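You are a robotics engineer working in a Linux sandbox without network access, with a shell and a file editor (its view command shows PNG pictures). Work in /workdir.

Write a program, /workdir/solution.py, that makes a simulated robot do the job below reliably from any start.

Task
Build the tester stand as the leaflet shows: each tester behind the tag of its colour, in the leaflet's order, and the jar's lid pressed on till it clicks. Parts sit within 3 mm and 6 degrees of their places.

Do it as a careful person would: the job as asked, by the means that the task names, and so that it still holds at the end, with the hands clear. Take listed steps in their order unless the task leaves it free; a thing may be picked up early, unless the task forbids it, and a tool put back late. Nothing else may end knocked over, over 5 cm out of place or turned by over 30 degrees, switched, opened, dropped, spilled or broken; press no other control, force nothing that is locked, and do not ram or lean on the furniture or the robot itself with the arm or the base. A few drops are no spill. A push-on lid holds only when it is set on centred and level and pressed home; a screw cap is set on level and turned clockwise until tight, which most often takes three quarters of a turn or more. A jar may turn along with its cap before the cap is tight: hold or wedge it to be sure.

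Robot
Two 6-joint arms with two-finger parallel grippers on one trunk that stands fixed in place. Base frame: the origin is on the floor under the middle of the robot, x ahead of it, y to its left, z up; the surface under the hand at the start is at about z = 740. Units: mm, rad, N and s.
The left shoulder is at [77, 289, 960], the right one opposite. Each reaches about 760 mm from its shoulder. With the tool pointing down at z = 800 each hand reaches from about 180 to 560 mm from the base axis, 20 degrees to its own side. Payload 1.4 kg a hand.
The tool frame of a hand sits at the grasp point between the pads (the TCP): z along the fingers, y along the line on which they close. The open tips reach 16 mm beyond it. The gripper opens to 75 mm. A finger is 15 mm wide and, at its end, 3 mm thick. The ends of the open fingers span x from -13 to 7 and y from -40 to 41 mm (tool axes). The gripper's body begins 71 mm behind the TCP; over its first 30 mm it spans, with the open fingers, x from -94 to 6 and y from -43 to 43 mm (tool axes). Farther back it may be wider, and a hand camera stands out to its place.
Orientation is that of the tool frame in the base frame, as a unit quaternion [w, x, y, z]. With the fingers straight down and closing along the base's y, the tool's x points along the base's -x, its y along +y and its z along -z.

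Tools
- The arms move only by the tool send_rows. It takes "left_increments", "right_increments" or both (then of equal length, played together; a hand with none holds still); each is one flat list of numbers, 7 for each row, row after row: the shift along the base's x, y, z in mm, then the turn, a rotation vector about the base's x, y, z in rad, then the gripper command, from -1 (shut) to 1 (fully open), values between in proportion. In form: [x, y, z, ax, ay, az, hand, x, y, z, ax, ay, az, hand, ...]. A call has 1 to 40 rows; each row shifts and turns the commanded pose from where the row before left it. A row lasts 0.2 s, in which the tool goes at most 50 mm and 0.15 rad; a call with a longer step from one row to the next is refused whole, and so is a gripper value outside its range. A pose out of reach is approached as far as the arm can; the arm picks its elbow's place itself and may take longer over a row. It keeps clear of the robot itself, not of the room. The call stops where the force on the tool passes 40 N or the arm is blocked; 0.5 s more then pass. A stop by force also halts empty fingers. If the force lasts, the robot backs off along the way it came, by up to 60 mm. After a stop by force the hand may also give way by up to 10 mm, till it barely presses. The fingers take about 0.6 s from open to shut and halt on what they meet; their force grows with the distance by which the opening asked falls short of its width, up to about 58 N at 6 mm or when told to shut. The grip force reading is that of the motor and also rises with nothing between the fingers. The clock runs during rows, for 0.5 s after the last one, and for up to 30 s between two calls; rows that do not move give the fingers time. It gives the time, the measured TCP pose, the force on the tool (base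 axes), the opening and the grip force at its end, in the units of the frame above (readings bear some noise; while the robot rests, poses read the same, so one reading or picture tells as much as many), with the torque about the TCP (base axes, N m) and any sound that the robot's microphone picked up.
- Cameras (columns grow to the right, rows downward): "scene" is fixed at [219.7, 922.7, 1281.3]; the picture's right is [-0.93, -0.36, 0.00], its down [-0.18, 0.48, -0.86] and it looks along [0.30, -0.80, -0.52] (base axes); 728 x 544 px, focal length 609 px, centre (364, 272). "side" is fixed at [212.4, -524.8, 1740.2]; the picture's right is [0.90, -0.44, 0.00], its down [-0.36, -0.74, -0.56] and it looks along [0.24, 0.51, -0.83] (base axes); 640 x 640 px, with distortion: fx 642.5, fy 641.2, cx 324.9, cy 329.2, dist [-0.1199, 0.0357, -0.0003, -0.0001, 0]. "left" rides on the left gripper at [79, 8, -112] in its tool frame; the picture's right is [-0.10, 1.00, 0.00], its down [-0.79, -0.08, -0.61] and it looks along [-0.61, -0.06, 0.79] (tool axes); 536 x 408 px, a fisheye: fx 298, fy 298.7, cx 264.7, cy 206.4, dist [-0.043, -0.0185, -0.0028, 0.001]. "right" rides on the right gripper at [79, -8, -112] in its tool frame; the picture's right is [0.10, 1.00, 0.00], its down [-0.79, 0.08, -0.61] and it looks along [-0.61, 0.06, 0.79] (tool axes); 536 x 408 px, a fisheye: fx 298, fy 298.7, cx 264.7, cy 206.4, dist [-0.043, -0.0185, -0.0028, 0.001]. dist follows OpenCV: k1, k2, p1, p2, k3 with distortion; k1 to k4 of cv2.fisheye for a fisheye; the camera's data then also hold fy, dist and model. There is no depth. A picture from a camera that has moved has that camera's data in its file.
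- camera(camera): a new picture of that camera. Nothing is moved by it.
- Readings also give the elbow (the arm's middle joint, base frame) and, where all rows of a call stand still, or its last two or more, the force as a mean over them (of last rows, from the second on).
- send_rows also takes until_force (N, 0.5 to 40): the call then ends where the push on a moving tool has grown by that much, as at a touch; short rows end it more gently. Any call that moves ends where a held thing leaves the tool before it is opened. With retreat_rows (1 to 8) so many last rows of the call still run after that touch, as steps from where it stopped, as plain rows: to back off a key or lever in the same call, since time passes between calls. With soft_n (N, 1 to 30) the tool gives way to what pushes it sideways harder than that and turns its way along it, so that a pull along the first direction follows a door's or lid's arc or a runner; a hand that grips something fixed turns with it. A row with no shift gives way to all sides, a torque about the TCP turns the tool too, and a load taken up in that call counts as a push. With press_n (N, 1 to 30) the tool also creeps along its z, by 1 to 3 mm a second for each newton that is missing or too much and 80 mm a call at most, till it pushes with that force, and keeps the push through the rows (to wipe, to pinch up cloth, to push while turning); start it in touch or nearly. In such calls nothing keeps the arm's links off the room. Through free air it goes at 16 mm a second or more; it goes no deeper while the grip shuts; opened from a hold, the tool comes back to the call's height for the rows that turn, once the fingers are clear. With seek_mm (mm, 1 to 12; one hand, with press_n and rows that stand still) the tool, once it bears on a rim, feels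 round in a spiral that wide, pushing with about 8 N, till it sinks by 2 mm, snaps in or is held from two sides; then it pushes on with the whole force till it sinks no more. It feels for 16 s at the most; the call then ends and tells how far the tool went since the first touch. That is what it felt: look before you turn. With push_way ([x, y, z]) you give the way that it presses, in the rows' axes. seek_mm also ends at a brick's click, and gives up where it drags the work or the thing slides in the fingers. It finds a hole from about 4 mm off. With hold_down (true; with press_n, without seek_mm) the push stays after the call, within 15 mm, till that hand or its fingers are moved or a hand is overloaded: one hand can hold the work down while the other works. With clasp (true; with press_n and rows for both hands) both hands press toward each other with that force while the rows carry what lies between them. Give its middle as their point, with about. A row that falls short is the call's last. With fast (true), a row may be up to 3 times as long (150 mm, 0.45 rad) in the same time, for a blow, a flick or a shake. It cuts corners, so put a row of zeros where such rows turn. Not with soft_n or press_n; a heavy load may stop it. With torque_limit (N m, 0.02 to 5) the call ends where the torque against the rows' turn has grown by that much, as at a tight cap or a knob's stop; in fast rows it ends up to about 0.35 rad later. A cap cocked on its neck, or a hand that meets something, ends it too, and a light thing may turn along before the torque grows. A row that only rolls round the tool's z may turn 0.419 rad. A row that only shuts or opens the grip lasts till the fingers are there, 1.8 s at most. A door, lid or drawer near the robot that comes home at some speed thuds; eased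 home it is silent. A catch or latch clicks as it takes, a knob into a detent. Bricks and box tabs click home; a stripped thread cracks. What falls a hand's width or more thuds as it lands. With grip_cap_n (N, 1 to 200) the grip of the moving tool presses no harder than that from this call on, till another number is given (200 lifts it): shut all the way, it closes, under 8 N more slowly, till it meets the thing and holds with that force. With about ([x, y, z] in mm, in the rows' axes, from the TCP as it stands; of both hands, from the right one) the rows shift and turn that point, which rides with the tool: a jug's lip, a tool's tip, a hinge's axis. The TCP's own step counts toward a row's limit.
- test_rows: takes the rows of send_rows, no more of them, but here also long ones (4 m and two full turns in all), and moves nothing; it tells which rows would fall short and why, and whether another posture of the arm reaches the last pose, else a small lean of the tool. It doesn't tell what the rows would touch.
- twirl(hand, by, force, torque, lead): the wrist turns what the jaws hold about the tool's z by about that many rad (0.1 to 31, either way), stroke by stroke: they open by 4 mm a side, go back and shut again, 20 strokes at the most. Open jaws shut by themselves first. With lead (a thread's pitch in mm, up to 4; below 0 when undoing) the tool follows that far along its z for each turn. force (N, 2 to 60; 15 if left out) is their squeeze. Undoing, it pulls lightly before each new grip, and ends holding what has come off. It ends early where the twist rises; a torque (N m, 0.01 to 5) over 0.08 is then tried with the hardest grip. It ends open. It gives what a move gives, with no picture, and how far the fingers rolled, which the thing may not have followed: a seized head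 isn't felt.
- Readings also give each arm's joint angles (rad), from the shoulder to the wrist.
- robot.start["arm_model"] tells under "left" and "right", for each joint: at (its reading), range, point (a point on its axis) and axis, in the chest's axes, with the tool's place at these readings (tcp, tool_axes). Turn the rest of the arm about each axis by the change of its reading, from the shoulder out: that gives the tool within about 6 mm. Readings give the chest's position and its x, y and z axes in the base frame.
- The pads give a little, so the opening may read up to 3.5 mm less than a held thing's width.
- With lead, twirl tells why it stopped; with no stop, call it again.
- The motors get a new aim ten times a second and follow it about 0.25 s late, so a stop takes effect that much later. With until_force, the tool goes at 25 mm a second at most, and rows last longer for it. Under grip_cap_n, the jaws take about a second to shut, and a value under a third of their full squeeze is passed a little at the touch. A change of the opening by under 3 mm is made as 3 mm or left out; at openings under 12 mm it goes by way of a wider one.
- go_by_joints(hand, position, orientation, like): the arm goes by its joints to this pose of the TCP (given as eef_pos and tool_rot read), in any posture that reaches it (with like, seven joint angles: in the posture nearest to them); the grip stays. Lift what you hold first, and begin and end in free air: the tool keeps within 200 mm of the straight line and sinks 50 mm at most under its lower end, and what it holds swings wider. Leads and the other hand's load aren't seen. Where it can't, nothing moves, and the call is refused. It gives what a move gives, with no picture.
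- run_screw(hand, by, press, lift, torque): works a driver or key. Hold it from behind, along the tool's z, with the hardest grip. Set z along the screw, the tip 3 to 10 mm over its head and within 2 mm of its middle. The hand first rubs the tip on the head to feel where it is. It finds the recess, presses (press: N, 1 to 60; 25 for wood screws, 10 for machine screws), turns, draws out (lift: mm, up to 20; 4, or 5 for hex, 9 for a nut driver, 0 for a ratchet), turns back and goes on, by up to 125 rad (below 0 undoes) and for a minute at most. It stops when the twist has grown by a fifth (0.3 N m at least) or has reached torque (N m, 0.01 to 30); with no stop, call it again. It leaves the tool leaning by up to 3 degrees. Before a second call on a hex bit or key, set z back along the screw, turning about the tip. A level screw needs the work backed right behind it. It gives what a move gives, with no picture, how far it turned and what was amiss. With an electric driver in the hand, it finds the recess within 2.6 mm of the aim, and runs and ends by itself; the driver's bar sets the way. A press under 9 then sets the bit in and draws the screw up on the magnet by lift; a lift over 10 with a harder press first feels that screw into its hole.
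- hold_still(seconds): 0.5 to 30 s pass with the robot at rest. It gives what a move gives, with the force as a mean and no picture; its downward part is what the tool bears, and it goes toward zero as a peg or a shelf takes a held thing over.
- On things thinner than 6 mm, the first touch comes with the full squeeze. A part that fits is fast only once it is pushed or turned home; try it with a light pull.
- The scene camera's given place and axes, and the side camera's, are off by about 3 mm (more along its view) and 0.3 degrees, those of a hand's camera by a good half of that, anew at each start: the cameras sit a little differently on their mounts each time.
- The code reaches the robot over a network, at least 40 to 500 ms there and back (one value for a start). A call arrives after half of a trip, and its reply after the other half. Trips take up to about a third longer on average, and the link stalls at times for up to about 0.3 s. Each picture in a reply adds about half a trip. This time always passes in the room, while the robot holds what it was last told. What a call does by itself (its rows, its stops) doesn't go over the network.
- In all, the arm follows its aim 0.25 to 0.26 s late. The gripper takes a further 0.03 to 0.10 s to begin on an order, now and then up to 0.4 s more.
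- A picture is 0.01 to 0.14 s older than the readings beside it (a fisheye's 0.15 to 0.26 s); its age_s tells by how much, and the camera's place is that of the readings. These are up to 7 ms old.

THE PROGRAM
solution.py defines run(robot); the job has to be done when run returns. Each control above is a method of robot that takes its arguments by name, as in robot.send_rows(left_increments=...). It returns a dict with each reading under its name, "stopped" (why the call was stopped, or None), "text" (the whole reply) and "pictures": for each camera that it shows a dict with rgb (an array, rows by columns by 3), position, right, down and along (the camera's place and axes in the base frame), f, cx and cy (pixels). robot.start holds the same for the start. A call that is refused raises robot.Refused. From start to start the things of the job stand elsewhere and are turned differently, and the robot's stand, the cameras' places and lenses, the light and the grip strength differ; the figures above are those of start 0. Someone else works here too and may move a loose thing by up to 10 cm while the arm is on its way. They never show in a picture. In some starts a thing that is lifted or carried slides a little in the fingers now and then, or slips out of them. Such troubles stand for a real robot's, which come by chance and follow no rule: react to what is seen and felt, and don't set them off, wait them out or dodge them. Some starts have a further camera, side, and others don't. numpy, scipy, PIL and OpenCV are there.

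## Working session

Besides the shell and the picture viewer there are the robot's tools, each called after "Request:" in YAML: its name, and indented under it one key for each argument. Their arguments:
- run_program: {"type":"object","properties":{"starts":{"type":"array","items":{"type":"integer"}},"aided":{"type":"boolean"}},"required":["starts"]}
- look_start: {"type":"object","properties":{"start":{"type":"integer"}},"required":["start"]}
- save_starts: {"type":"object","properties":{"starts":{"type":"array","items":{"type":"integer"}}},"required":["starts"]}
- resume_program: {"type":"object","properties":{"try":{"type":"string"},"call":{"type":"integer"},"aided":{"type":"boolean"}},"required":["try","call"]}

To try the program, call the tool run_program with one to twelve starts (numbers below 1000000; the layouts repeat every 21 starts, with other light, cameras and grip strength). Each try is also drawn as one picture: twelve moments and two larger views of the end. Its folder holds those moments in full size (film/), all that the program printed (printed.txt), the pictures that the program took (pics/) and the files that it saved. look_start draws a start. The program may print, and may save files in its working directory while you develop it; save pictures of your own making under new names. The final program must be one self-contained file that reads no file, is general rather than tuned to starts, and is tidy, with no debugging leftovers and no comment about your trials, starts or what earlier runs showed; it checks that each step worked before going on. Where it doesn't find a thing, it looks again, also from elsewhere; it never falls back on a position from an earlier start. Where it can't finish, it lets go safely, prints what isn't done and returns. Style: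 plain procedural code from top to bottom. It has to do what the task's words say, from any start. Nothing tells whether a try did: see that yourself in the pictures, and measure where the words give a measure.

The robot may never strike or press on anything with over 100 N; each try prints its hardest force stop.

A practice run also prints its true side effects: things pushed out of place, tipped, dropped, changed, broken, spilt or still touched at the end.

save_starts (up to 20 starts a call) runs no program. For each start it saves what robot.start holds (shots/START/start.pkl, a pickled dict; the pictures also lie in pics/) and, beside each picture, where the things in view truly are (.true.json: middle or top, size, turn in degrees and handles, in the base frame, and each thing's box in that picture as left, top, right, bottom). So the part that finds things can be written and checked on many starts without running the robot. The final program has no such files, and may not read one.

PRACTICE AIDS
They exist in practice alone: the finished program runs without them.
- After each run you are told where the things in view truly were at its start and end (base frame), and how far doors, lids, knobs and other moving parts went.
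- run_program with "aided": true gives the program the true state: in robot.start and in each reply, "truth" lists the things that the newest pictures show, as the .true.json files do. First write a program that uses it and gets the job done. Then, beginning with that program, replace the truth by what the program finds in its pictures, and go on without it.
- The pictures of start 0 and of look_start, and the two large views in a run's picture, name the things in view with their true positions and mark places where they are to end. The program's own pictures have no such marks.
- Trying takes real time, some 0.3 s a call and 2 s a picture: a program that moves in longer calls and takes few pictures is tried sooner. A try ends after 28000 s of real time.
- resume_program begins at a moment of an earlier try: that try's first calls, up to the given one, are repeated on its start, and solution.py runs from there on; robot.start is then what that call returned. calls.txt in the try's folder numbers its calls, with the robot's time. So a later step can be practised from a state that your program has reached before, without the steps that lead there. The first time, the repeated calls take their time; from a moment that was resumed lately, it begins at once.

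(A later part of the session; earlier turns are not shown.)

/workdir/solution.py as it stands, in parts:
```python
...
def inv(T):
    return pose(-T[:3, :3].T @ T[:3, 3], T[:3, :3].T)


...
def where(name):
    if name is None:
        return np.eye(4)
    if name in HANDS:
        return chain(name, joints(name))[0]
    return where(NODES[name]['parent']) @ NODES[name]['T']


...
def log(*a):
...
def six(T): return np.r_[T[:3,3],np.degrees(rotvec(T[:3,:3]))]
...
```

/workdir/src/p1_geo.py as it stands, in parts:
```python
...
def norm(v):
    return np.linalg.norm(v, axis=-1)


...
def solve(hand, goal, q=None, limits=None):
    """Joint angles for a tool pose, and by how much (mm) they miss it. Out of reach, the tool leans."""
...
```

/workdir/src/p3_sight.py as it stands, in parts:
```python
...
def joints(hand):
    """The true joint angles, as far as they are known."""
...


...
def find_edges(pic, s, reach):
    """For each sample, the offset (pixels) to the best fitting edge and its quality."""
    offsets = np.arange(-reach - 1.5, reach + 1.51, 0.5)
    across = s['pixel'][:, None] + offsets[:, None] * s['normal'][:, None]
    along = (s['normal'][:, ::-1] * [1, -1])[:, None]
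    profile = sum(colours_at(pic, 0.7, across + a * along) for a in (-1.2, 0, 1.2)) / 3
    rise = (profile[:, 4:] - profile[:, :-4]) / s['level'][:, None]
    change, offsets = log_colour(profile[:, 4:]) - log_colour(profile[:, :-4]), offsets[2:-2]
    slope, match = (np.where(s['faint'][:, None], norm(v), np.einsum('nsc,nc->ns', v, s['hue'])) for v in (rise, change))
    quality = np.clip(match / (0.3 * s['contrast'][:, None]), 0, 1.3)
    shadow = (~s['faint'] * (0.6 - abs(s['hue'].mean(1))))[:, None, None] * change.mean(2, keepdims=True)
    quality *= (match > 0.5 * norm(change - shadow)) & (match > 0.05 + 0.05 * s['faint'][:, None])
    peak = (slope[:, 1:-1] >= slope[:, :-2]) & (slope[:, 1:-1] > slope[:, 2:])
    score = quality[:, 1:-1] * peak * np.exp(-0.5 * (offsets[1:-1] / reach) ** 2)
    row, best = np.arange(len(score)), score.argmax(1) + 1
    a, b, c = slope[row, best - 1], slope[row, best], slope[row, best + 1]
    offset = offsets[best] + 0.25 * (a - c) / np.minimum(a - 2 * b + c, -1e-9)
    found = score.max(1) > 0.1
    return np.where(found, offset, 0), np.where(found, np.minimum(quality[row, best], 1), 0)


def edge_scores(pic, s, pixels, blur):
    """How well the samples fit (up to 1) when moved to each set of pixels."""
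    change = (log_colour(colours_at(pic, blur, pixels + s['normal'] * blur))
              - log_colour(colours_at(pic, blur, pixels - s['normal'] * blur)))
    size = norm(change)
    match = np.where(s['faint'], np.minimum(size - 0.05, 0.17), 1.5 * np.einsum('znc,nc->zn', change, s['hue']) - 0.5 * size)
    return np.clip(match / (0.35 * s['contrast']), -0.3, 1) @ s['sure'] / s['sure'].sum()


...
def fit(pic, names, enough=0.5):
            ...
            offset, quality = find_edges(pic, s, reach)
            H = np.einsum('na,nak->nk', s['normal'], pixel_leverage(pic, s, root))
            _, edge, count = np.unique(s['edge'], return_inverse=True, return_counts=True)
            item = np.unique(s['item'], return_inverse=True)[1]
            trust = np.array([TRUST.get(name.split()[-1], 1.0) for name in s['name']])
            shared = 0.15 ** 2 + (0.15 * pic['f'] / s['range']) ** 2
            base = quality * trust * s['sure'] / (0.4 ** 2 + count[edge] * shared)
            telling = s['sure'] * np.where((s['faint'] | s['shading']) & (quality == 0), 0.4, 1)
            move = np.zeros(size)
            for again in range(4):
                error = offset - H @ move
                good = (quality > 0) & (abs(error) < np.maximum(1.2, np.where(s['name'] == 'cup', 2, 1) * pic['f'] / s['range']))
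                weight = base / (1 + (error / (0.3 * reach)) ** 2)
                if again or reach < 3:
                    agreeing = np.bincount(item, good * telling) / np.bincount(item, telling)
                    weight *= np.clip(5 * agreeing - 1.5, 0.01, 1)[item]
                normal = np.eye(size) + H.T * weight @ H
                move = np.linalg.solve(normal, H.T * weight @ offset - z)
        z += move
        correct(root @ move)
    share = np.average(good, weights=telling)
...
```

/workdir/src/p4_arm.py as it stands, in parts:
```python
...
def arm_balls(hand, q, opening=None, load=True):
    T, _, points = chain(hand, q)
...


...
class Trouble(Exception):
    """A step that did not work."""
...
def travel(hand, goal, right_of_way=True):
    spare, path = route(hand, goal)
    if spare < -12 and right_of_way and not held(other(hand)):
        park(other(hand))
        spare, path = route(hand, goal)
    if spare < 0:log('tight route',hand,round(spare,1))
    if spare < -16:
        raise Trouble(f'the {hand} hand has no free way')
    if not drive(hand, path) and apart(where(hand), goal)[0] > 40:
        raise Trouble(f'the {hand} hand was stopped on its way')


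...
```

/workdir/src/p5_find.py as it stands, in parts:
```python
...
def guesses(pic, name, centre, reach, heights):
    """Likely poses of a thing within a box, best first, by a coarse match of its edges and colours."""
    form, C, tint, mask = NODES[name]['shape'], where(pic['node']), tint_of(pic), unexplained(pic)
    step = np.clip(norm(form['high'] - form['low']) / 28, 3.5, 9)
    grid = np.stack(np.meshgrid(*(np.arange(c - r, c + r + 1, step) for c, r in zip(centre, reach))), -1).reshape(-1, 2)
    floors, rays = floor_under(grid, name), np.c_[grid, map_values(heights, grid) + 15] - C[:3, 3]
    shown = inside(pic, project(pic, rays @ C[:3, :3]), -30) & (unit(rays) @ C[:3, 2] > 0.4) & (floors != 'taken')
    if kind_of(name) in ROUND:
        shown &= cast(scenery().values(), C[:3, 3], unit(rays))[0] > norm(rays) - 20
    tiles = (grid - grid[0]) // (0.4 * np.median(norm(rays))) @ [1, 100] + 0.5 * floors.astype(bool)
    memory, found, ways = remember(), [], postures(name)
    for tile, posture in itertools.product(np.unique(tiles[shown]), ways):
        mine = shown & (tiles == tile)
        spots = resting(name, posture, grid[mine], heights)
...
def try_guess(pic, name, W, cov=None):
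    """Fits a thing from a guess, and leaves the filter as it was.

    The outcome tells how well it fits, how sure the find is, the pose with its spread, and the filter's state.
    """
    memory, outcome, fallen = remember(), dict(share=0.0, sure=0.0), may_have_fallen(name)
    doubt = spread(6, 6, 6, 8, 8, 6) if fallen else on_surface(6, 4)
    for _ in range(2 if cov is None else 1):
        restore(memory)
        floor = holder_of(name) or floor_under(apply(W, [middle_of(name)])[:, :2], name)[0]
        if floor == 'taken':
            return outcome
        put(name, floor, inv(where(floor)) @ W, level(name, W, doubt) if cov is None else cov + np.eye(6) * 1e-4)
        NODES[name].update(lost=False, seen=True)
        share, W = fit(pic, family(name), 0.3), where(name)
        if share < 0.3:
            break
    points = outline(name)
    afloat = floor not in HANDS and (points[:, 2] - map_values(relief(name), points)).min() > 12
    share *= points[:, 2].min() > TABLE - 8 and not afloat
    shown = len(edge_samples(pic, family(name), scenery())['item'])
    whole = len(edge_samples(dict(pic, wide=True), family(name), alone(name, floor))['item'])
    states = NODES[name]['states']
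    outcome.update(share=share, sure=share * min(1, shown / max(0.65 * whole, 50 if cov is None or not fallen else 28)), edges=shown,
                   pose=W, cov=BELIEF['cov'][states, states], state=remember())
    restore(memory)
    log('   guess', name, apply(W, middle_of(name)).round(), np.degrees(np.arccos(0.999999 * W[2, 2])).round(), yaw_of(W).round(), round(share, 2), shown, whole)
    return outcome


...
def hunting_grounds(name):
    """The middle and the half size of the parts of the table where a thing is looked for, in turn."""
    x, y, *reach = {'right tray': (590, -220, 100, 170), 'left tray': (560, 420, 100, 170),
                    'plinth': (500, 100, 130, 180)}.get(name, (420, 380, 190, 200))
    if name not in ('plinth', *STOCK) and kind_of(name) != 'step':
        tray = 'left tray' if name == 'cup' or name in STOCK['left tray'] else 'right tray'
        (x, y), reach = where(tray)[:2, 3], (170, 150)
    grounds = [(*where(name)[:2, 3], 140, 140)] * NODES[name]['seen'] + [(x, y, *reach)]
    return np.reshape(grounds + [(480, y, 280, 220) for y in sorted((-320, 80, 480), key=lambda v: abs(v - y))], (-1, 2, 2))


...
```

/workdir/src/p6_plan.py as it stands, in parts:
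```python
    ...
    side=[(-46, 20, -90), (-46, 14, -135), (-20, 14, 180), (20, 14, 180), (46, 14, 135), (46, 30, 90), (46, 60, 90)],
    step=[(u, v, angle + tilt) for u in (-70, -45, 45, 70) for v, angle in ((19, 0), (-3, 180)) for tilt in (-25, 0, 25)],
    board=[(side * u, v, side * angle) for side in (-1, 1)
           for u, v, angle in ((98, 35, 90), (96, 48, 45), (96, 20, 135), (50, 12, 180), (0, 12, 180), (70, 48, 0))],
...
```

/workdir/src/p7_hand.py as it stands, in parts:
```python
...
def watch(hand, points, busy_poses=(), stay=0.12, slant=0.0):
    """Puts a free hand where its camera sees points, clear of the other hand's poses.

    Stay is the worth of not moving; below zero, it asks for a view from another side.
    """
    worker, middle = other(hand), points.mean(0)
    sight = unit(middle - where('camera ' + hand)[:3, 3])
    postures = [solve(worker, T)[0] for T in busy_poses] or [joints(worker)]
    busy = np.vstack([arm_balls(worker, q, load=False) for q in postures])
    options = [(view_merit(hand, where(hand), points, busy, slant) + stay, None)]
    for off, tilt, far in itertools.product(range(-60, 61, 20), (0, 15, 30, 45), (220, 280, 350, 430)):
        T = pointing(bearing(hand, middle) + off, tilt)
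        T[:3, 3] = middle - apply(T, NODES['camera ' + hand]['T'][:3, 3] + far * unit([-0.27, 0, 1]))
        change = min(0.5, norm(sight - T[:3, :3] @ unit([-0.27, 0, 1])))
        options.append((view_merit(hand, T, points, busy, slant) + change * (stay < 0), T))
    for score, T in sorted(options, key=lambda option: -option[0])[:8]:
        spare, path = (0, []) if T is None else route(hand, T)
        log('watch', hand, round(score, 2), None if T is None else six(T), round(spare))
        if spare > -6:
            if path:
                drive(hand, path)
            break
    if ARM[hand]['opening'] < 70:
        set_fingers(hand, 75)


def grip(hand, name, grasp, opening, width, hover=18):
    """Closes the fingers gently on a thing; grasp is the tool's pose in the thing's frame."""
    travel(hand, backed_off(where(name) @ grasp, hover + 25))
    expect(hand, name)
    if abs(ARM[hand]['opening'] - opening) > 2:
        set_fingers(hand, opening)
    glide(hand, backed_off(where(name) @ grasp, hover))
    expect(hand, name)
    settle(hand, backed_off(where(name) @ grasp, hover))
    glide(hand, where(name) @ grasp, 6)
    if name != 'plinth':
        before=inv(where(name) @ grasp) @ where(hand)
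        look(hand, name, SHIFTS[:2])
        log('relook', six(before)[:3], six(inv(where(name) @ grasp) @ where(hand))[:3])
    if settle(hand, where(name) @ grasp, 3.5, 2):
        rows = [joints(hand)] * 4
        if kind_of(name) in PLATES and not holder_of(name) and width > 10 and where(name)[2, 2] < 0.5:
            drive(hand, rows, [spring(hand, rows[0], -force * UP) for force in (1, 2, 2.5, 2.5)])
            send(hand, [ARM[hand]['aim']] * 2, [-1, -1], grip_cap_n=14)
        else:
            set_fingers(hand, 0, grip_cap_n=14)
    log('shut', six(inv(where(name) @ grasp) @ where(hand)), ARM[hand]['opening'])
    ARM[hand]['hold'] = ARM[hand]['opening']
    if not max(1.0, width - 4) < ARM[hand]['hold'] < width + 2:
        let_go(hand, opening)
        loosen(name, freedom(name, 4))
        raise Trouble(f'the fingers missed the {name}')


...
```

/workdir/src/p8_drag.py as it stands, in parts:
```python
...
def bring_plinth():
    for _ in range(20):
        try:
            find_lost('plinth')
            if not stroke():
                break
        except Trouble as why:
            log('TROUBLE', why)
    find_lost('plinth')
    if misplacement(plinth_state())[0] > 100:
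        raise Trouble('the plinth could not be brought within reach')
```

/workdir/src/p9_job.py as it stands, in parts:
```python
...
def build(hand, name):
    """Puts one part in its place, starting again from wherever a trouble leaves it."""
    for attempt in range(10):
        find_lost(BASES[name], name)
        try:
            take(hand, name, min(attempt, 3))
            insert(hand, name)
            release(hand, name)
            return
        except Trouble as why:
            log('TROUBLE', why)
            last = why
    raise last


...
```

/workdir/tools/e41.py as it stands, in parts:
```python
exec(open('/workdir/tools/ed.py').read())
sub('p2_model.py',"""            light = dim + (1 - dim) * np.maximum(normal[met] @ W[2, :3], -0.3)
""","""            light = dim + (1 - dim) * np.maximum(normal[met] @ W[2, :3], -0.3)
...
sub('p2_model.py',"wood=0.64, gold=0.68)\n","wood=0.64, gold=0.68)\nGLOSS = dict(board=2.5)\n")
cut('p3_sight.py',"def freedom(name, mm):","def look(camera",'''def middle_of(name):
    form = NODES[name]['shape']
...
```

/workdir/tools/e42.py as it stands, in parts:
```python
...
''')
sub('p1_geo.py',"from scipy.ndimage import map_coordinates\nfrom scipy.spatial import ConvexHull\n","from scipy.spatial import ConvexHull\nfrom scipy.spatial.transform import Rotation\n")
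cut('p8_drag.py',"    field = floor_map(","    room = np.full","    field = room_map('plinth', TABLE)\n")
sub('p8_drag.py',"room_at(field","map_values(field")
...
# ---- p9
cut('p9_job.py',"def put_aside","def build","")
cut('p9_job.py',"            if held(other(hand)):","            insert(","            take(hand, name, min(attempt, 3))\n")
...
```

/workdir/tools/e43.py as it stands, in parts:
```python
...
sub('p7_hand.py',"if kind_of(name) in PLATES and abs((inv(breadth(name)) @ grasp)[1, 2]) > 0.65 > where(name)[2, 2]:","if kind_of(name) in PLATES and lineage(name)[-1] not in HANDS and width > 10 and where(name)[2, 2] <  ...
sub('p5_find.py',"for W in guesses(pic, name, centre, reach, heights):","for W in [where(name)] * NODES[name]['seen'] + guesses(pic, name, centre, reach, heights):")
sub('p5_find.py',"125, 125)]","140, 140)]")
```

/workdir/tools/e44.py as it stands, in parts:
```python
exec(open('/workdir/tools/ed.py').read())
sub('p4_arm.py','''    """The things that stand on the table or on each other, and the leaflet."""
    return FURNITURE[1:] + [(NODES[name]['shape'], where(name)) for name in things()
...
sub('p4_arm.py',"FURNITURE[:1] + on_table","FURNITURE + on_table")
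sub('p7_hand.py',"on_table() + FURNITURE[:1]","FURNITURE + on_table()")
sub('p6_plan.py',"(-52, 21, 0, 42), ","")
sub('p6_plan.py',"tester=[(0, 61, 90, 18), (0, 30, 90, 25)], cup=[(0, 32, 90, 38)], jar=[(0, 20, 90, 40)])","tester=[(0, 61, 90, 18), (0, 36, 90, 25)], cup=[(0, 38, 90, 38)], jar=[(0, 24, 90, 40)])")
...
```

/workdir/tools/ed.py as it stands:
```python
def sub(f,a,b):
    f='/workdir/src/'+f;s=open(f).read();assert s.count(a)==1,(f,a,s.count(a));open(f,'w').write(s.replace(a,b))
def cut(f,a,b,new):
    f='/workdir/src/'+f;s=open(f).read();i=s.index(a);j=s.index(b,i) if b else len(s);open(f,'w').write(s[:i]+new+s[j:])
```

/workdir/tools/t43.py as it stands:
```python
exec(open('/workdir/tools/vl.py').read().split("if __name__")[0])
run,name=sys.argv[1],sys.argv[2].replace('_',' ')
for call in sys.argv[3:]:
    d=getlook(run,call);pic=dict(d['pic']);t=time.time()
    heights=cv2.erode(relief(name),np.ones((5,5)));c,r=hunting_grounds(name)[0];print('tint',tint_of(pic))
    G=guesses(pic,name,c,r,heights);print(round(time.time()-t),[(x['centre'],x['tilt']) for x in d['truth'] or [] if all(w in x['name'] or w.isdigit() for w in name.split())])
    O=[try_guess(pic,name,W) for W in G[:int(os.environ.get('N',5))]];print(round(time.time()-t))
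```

```bash
cd /workdir; cat > /tmp/e.py <<'E'
exec(open('/workdir/tools/ed.py').read())
sub('p8_drag.py',"            log('TROUBLE', why)\n","            log('TROUBLE', why)\n            print(f'Trying again, as {why}.')\n")
sub('p9_job.py',"            last = why\n    raise last\n","            print(f'Trying again, as {why}.')\n    raise Trouble(f'the {name} could not be put in its place')\n")
sub('p4_arm.py',"    if spare < 0:log('tight route',hand,round(spare,1))\n","    log('tight route', hand, round(spare, 1)) if spare < 0 else 0\n")
sub('p7_hand.py',"""        before=inv(where(name) @ grasp) @ where(hand)
""","")
sub('p7_hand.py',"""        log('relook', six(before)[:3], six(inv(where(name) @ grasp) @ where(hand))[:3])
""","")
sub('p7_hand.py',"""    for score, T in sorted(options, key=lambda option: -option[0])[:8]:""","""    for _, T in sorted(options, key=lambda option: -option[0])[:8]:""")
sub('p7_hand.py',"round(score, 2), None","round(_, 2), None")
E
python /tmp/e.py; cat > tools/rel.py <<'E'
"""src -> solution.py without the dev lines, and a few lint checks"""
import glob,re,ast,builtins,collections
s=''.join(open(f).read() for f in sorted(glob.glob('/workdir/src/p[0-9]*.py')))
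s=''.join(l for l in s.splitlines(True) if not re.match(r'\s*(log|checkpoint)\(',l))
open('/workdir/solution.py','w').write(s);t=ast.parse(s)
top=set()
for n in t.body:
    if isinstance(n,(ast.FunctionDef,ast.ClassDef)):
        if n.name in top:print('twice',n.name)
        top.add(n.name)
    elif isinstance(n,(ast.Import,ast.ImportFrom)):top|={a.asname or a.name for a in n.names}
    elif isinstance(n,ast.Assign):top|={x.id for g in n.targets for x in ast.walk(g) if isinstance(x,ast.Name)}
used=collections.Counter(x.id for x in ast.walk(t) if isinstance(x,ast.Name) and isinstance(x.ctx,ast.Load))
print('unused',[n for n in top if not used[n] and n!='run'])
for f in [n for n in t.body if isinstance(n,ast.FunctionDef)]:
    st={x.id for x in ast.walk(f) if isinstance(x,ast.Name) and not isinstance(x.ctx,ast.Load)}|{a.arg for a in ast.walk(f) if isinstance(a,ast.arg)}|{h.name for h in ast.walk(f) if isinstance(h,ast.ExceptHandler) and h.name}
    ld={x.id for x in ast.walk(f) if isinstance(x,ast.Name) and isinstance(x.ctx,ast.Load)}
    if st-ld-{'_'}:print(f.name,'unused',st-ld-{'_'})
    if ld-st-top-set(dir(builtins)):print(f.name,'UNDEFINED',ld-st-top-set(dir(builtins)))
    if st&top:print(f.name,'shadows',st&top)
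print(len(s.splitlines()),'lines; long:',[(i+1,len(l)) for i,l in enumerate(s.splitlines()) if len(l)>120])
E
python tools/rel.py
```

```text
unused []
cylinder shadows {'outline'}
side_solids shadows {'outline'}
cast shadows {'on_table'}
edge_samples shadows {'outline'}
find_edges shadows {'offset'}
fit shadows {'offset'}
send shadows {'grip'}
set_fingers shadows {'grip'}
entry_pose shadows {'inside'}
watch shadows {'postures'}
press_lid shadows {'level'}
2283 lines; long: [(584, 127), (626, 121), (644, 125), (706, 129), (1311, 133), (1346, 124), (1511, 122)]
```

```bash
cd /workdir; cat > /tmp/e.py <<'E'
exec(open('/workdir/tools/ed.py').read())
import re
def ren(f,a,b):
    p='/workdir/src/'+f;s=open(p).read();open(p,'w').write(re.sub(a,b,s))
for f in ('p4_arm.py','p5_find.py','p6_plan.py','p7_hand.py','p8_drag.py','p9_job.py'):
    ren(f,r'\boutline\(',"skin_of(")
for f in ('p1_geo.py','p4_arm.py','p5_find.py','p6_plan.py','p7_hand.py','p8_drag.py'):
    ren(f,r'\boffset\((hand|camera)\)',r'mount_error(\1)')
ren('p3_sight.py',r'\boffset\(camera\)','mount_error(camera)')
ren('p2_model.py',r'\bon_table\b','tabletop')
for f in ('p3_sight.py','p5_find.py'):ren(f,r'\blevel\(name','in_own_frame(name');ren(f,r'(?<![_a-z])inside\(pic','in_picture(pic')
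ren('p4_arm.py',r'\bgrip\b(?=[ ,)])(?!\'| stays)',"fingers")
sub('p7_hand.py',"""    postures = [solve(worker, T)[0] for T in busy_poses] or [joints(worker)]
    busy = np.vstack([arm_balls(worker, q, load=False) for q in postures])""","""    stances = [solve(worker, T)[0] for T in busy_poses] or [joints(worker)]
    busy = np.vstack([arm_balls(worker, q, load=False) for q in stances])""")
sub('p3_sight.py',"""        ok = (in_picture(pic, pixel) | ('wide' in pic)) & (Pc[:, 2] > 0.45 * norm(Pc)) & (norm(along) * norm(Pc) > 0.24 * pic['f'])
""","""        ok = in_picture(pic, pixel) | ('wide' in pic)
        ok &= (Pc[:, 2] > 0.45 * norm(Pc)) & (norm(along) * norm(Pc) > 0.24 * pic['f'])
""")
sub('p3_sight.py',"""    slope, match = (np.where(s['faint'][:, None], norm(v), np.einsum('nsc,nc->ns', v, s['hue'])) for v in (rise, change))
""","""    faint = s['faint'][:, None]
    slope, match = (np.where(faint, norm(v), np.einsum('nsc,nc->ns', v, s['hue'])) for v in (rise, change))
""")
sub('p3_sight.py',"0.05 * s['faint'][:, None])","0.05 * faint)")
sub('p3_sight.py',"""    size = norm(change)
    match = np.where(s['faint'], np.minimum(size - 0.05, 0.17), 1.5 * np.einsum('znc,nc->zn', change, s['hue']) - 0.5 * size)
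""","""    size, alike = norm(change), np.einsum('znc,nc->zn', change, s['hue'])
    match = np.where(s['faint'], np.minimum(size - 0.05, 0.17), 1.5 * alike - 0.5 * size)
""")
sub('p3_sight.py',"""                good = (quality > 0) & (abs(error) < np.maximum(1.2, np.where(s['name'] == 'cup', 2, 1) * pic['f'] / s['range']))
""","""                good = (quality > 0) & (abs(error) < leeway)
""")
sub('p3_sight.py',"""            move = np.zeros(size)
            for again""","""            leeway = np.maximum(1.2, np.where(s['name'] == 'cup', 2, 1) * pic['f'] / s['range'])
            move = np.zeros(size)
            for again""")
sub('p5_find.py',"""    grid = np.stack(np.meshgrid(*(np.arange(c - r, c + r + 1, step) for c, r in zip(centre, reach))), -1).reshape(-1, 2)
""","""    grid = np.meshgrid(*(np.arange(c - r, c + r + 1, step) for c, r in zip(centre, reach)))
    grid = np.stack(grid, -1).reshape(-1, 2)
""")
sub('p5_find.py',"""    return np.reshape(grounds + [(480, y, 280, 220) for y in sorted((-320, 80, 480), key=lambda v: abs(v - y))], (-1, 2, 2))
""","""    grounds += [(480, band, 280, 220) for band in sorted((-320, 80, 480), key=lambda band: abs(band - y))]
    return np.reshape(grounds, (-1, 2, 2))
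""")
sub('p5_find.py',"""    outcome.update(share=share, sure=share * min(1, shown / max(0.65 * whole, 50 if cov is None or not fallen else 28)), edges=shown,
""","""    needed = max(0.65 * whole, 50 if cov is None or not fallen else 28)
    outcome.update(share=share, sure=share * min(1, shown / needed), edges=shown,
""")
sub('p6_plan.py',"""for u in (-70, -45, 45, 70) for v, angle in ((19, 0), (-3, 180)) for tilt""","""for u in (-70, -45, 45, 70)
          for v, angle in ((19, 0), (-3, 180)) for tilt""")
E
python /tmp/e.py; python tools/rel.py; grep -n "fingers" src/p4_arm.py | cut -c1-140; grep -n "offset(\|inside(\|level(\|outline(" src/*.py tools/lib.py tools/vl.py | cut -c1-100
```

```text
unused []
2290 lines; long: []
156:        raise Trouble(f'the {name} slipped out of the fingers')
173:    for q, fingers in zip(commands, grips or itertools.repeat(arm['grip'])):
177:        rows += [[*(step / count).tolist(), float(fingers)]] * count
309:def set_fingers(hand, opening, **options):
310:    """Takes the strain off the arm, then moves the fingers."""
313:    fingers = min(1.0, opening / 37.5 - 1)
314:    send(hand, [rest] * 3, [arm['grip'], fingers, grip], **options)
```

```bash
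cd /workdir; sed -i "s/\[arm\['grip'\], fingers, grip\]/[arm['grip'], fingers, fingers]/" src/p4_arm.py; diff <(cat bak/src_f/p4_arm.py) src/p4_arm.py | grep '^>' | cut -c1-130; N=1 python tools/t43.py 034_start24 tag_green 438 | cut -c1-100; python tools/t44.py | grep -c down; python tools/rel.py; cp solution.py bak/rel_1.py; cp -r src bak/src_g
```

```text
> def skin_of(name):
>             (SURROUNDINGS, shift(*where(name)[:2, 3], skin_of(name)[:, 2].max()))
>         arm['read'] = solve(hand, mount_error(hand) @ arm['pose'], angles, arm['stops'])[0]
>     for q, fingers in zip(commands, grips or itertools.repeat(arm['grip'])):
>         A, B = aims[-1], inv(mount_error(hand)) @ chain(hand, np.clip(q, low, high))[0]
>         rows += [[*(step / count).tolist(), float(fingers)]] * count
>     log('tight route', hand, round(spare, 1)) if spare < 0 else 0
>     fingers = min(1.0, opening / 37.5 - 1)
>     send(hand, [rest] * 3, [arm['grip'], fingers, fingers], **options)
tint [-0.04 -0.15 -0.14]
10 [([478.0, -143.0, 771.0], 0)]
   guess tag green [ 477. -144.  769.] 6.0 -82.0 0.97 31 31
10
4
unused []
2290 lines; long: []
```

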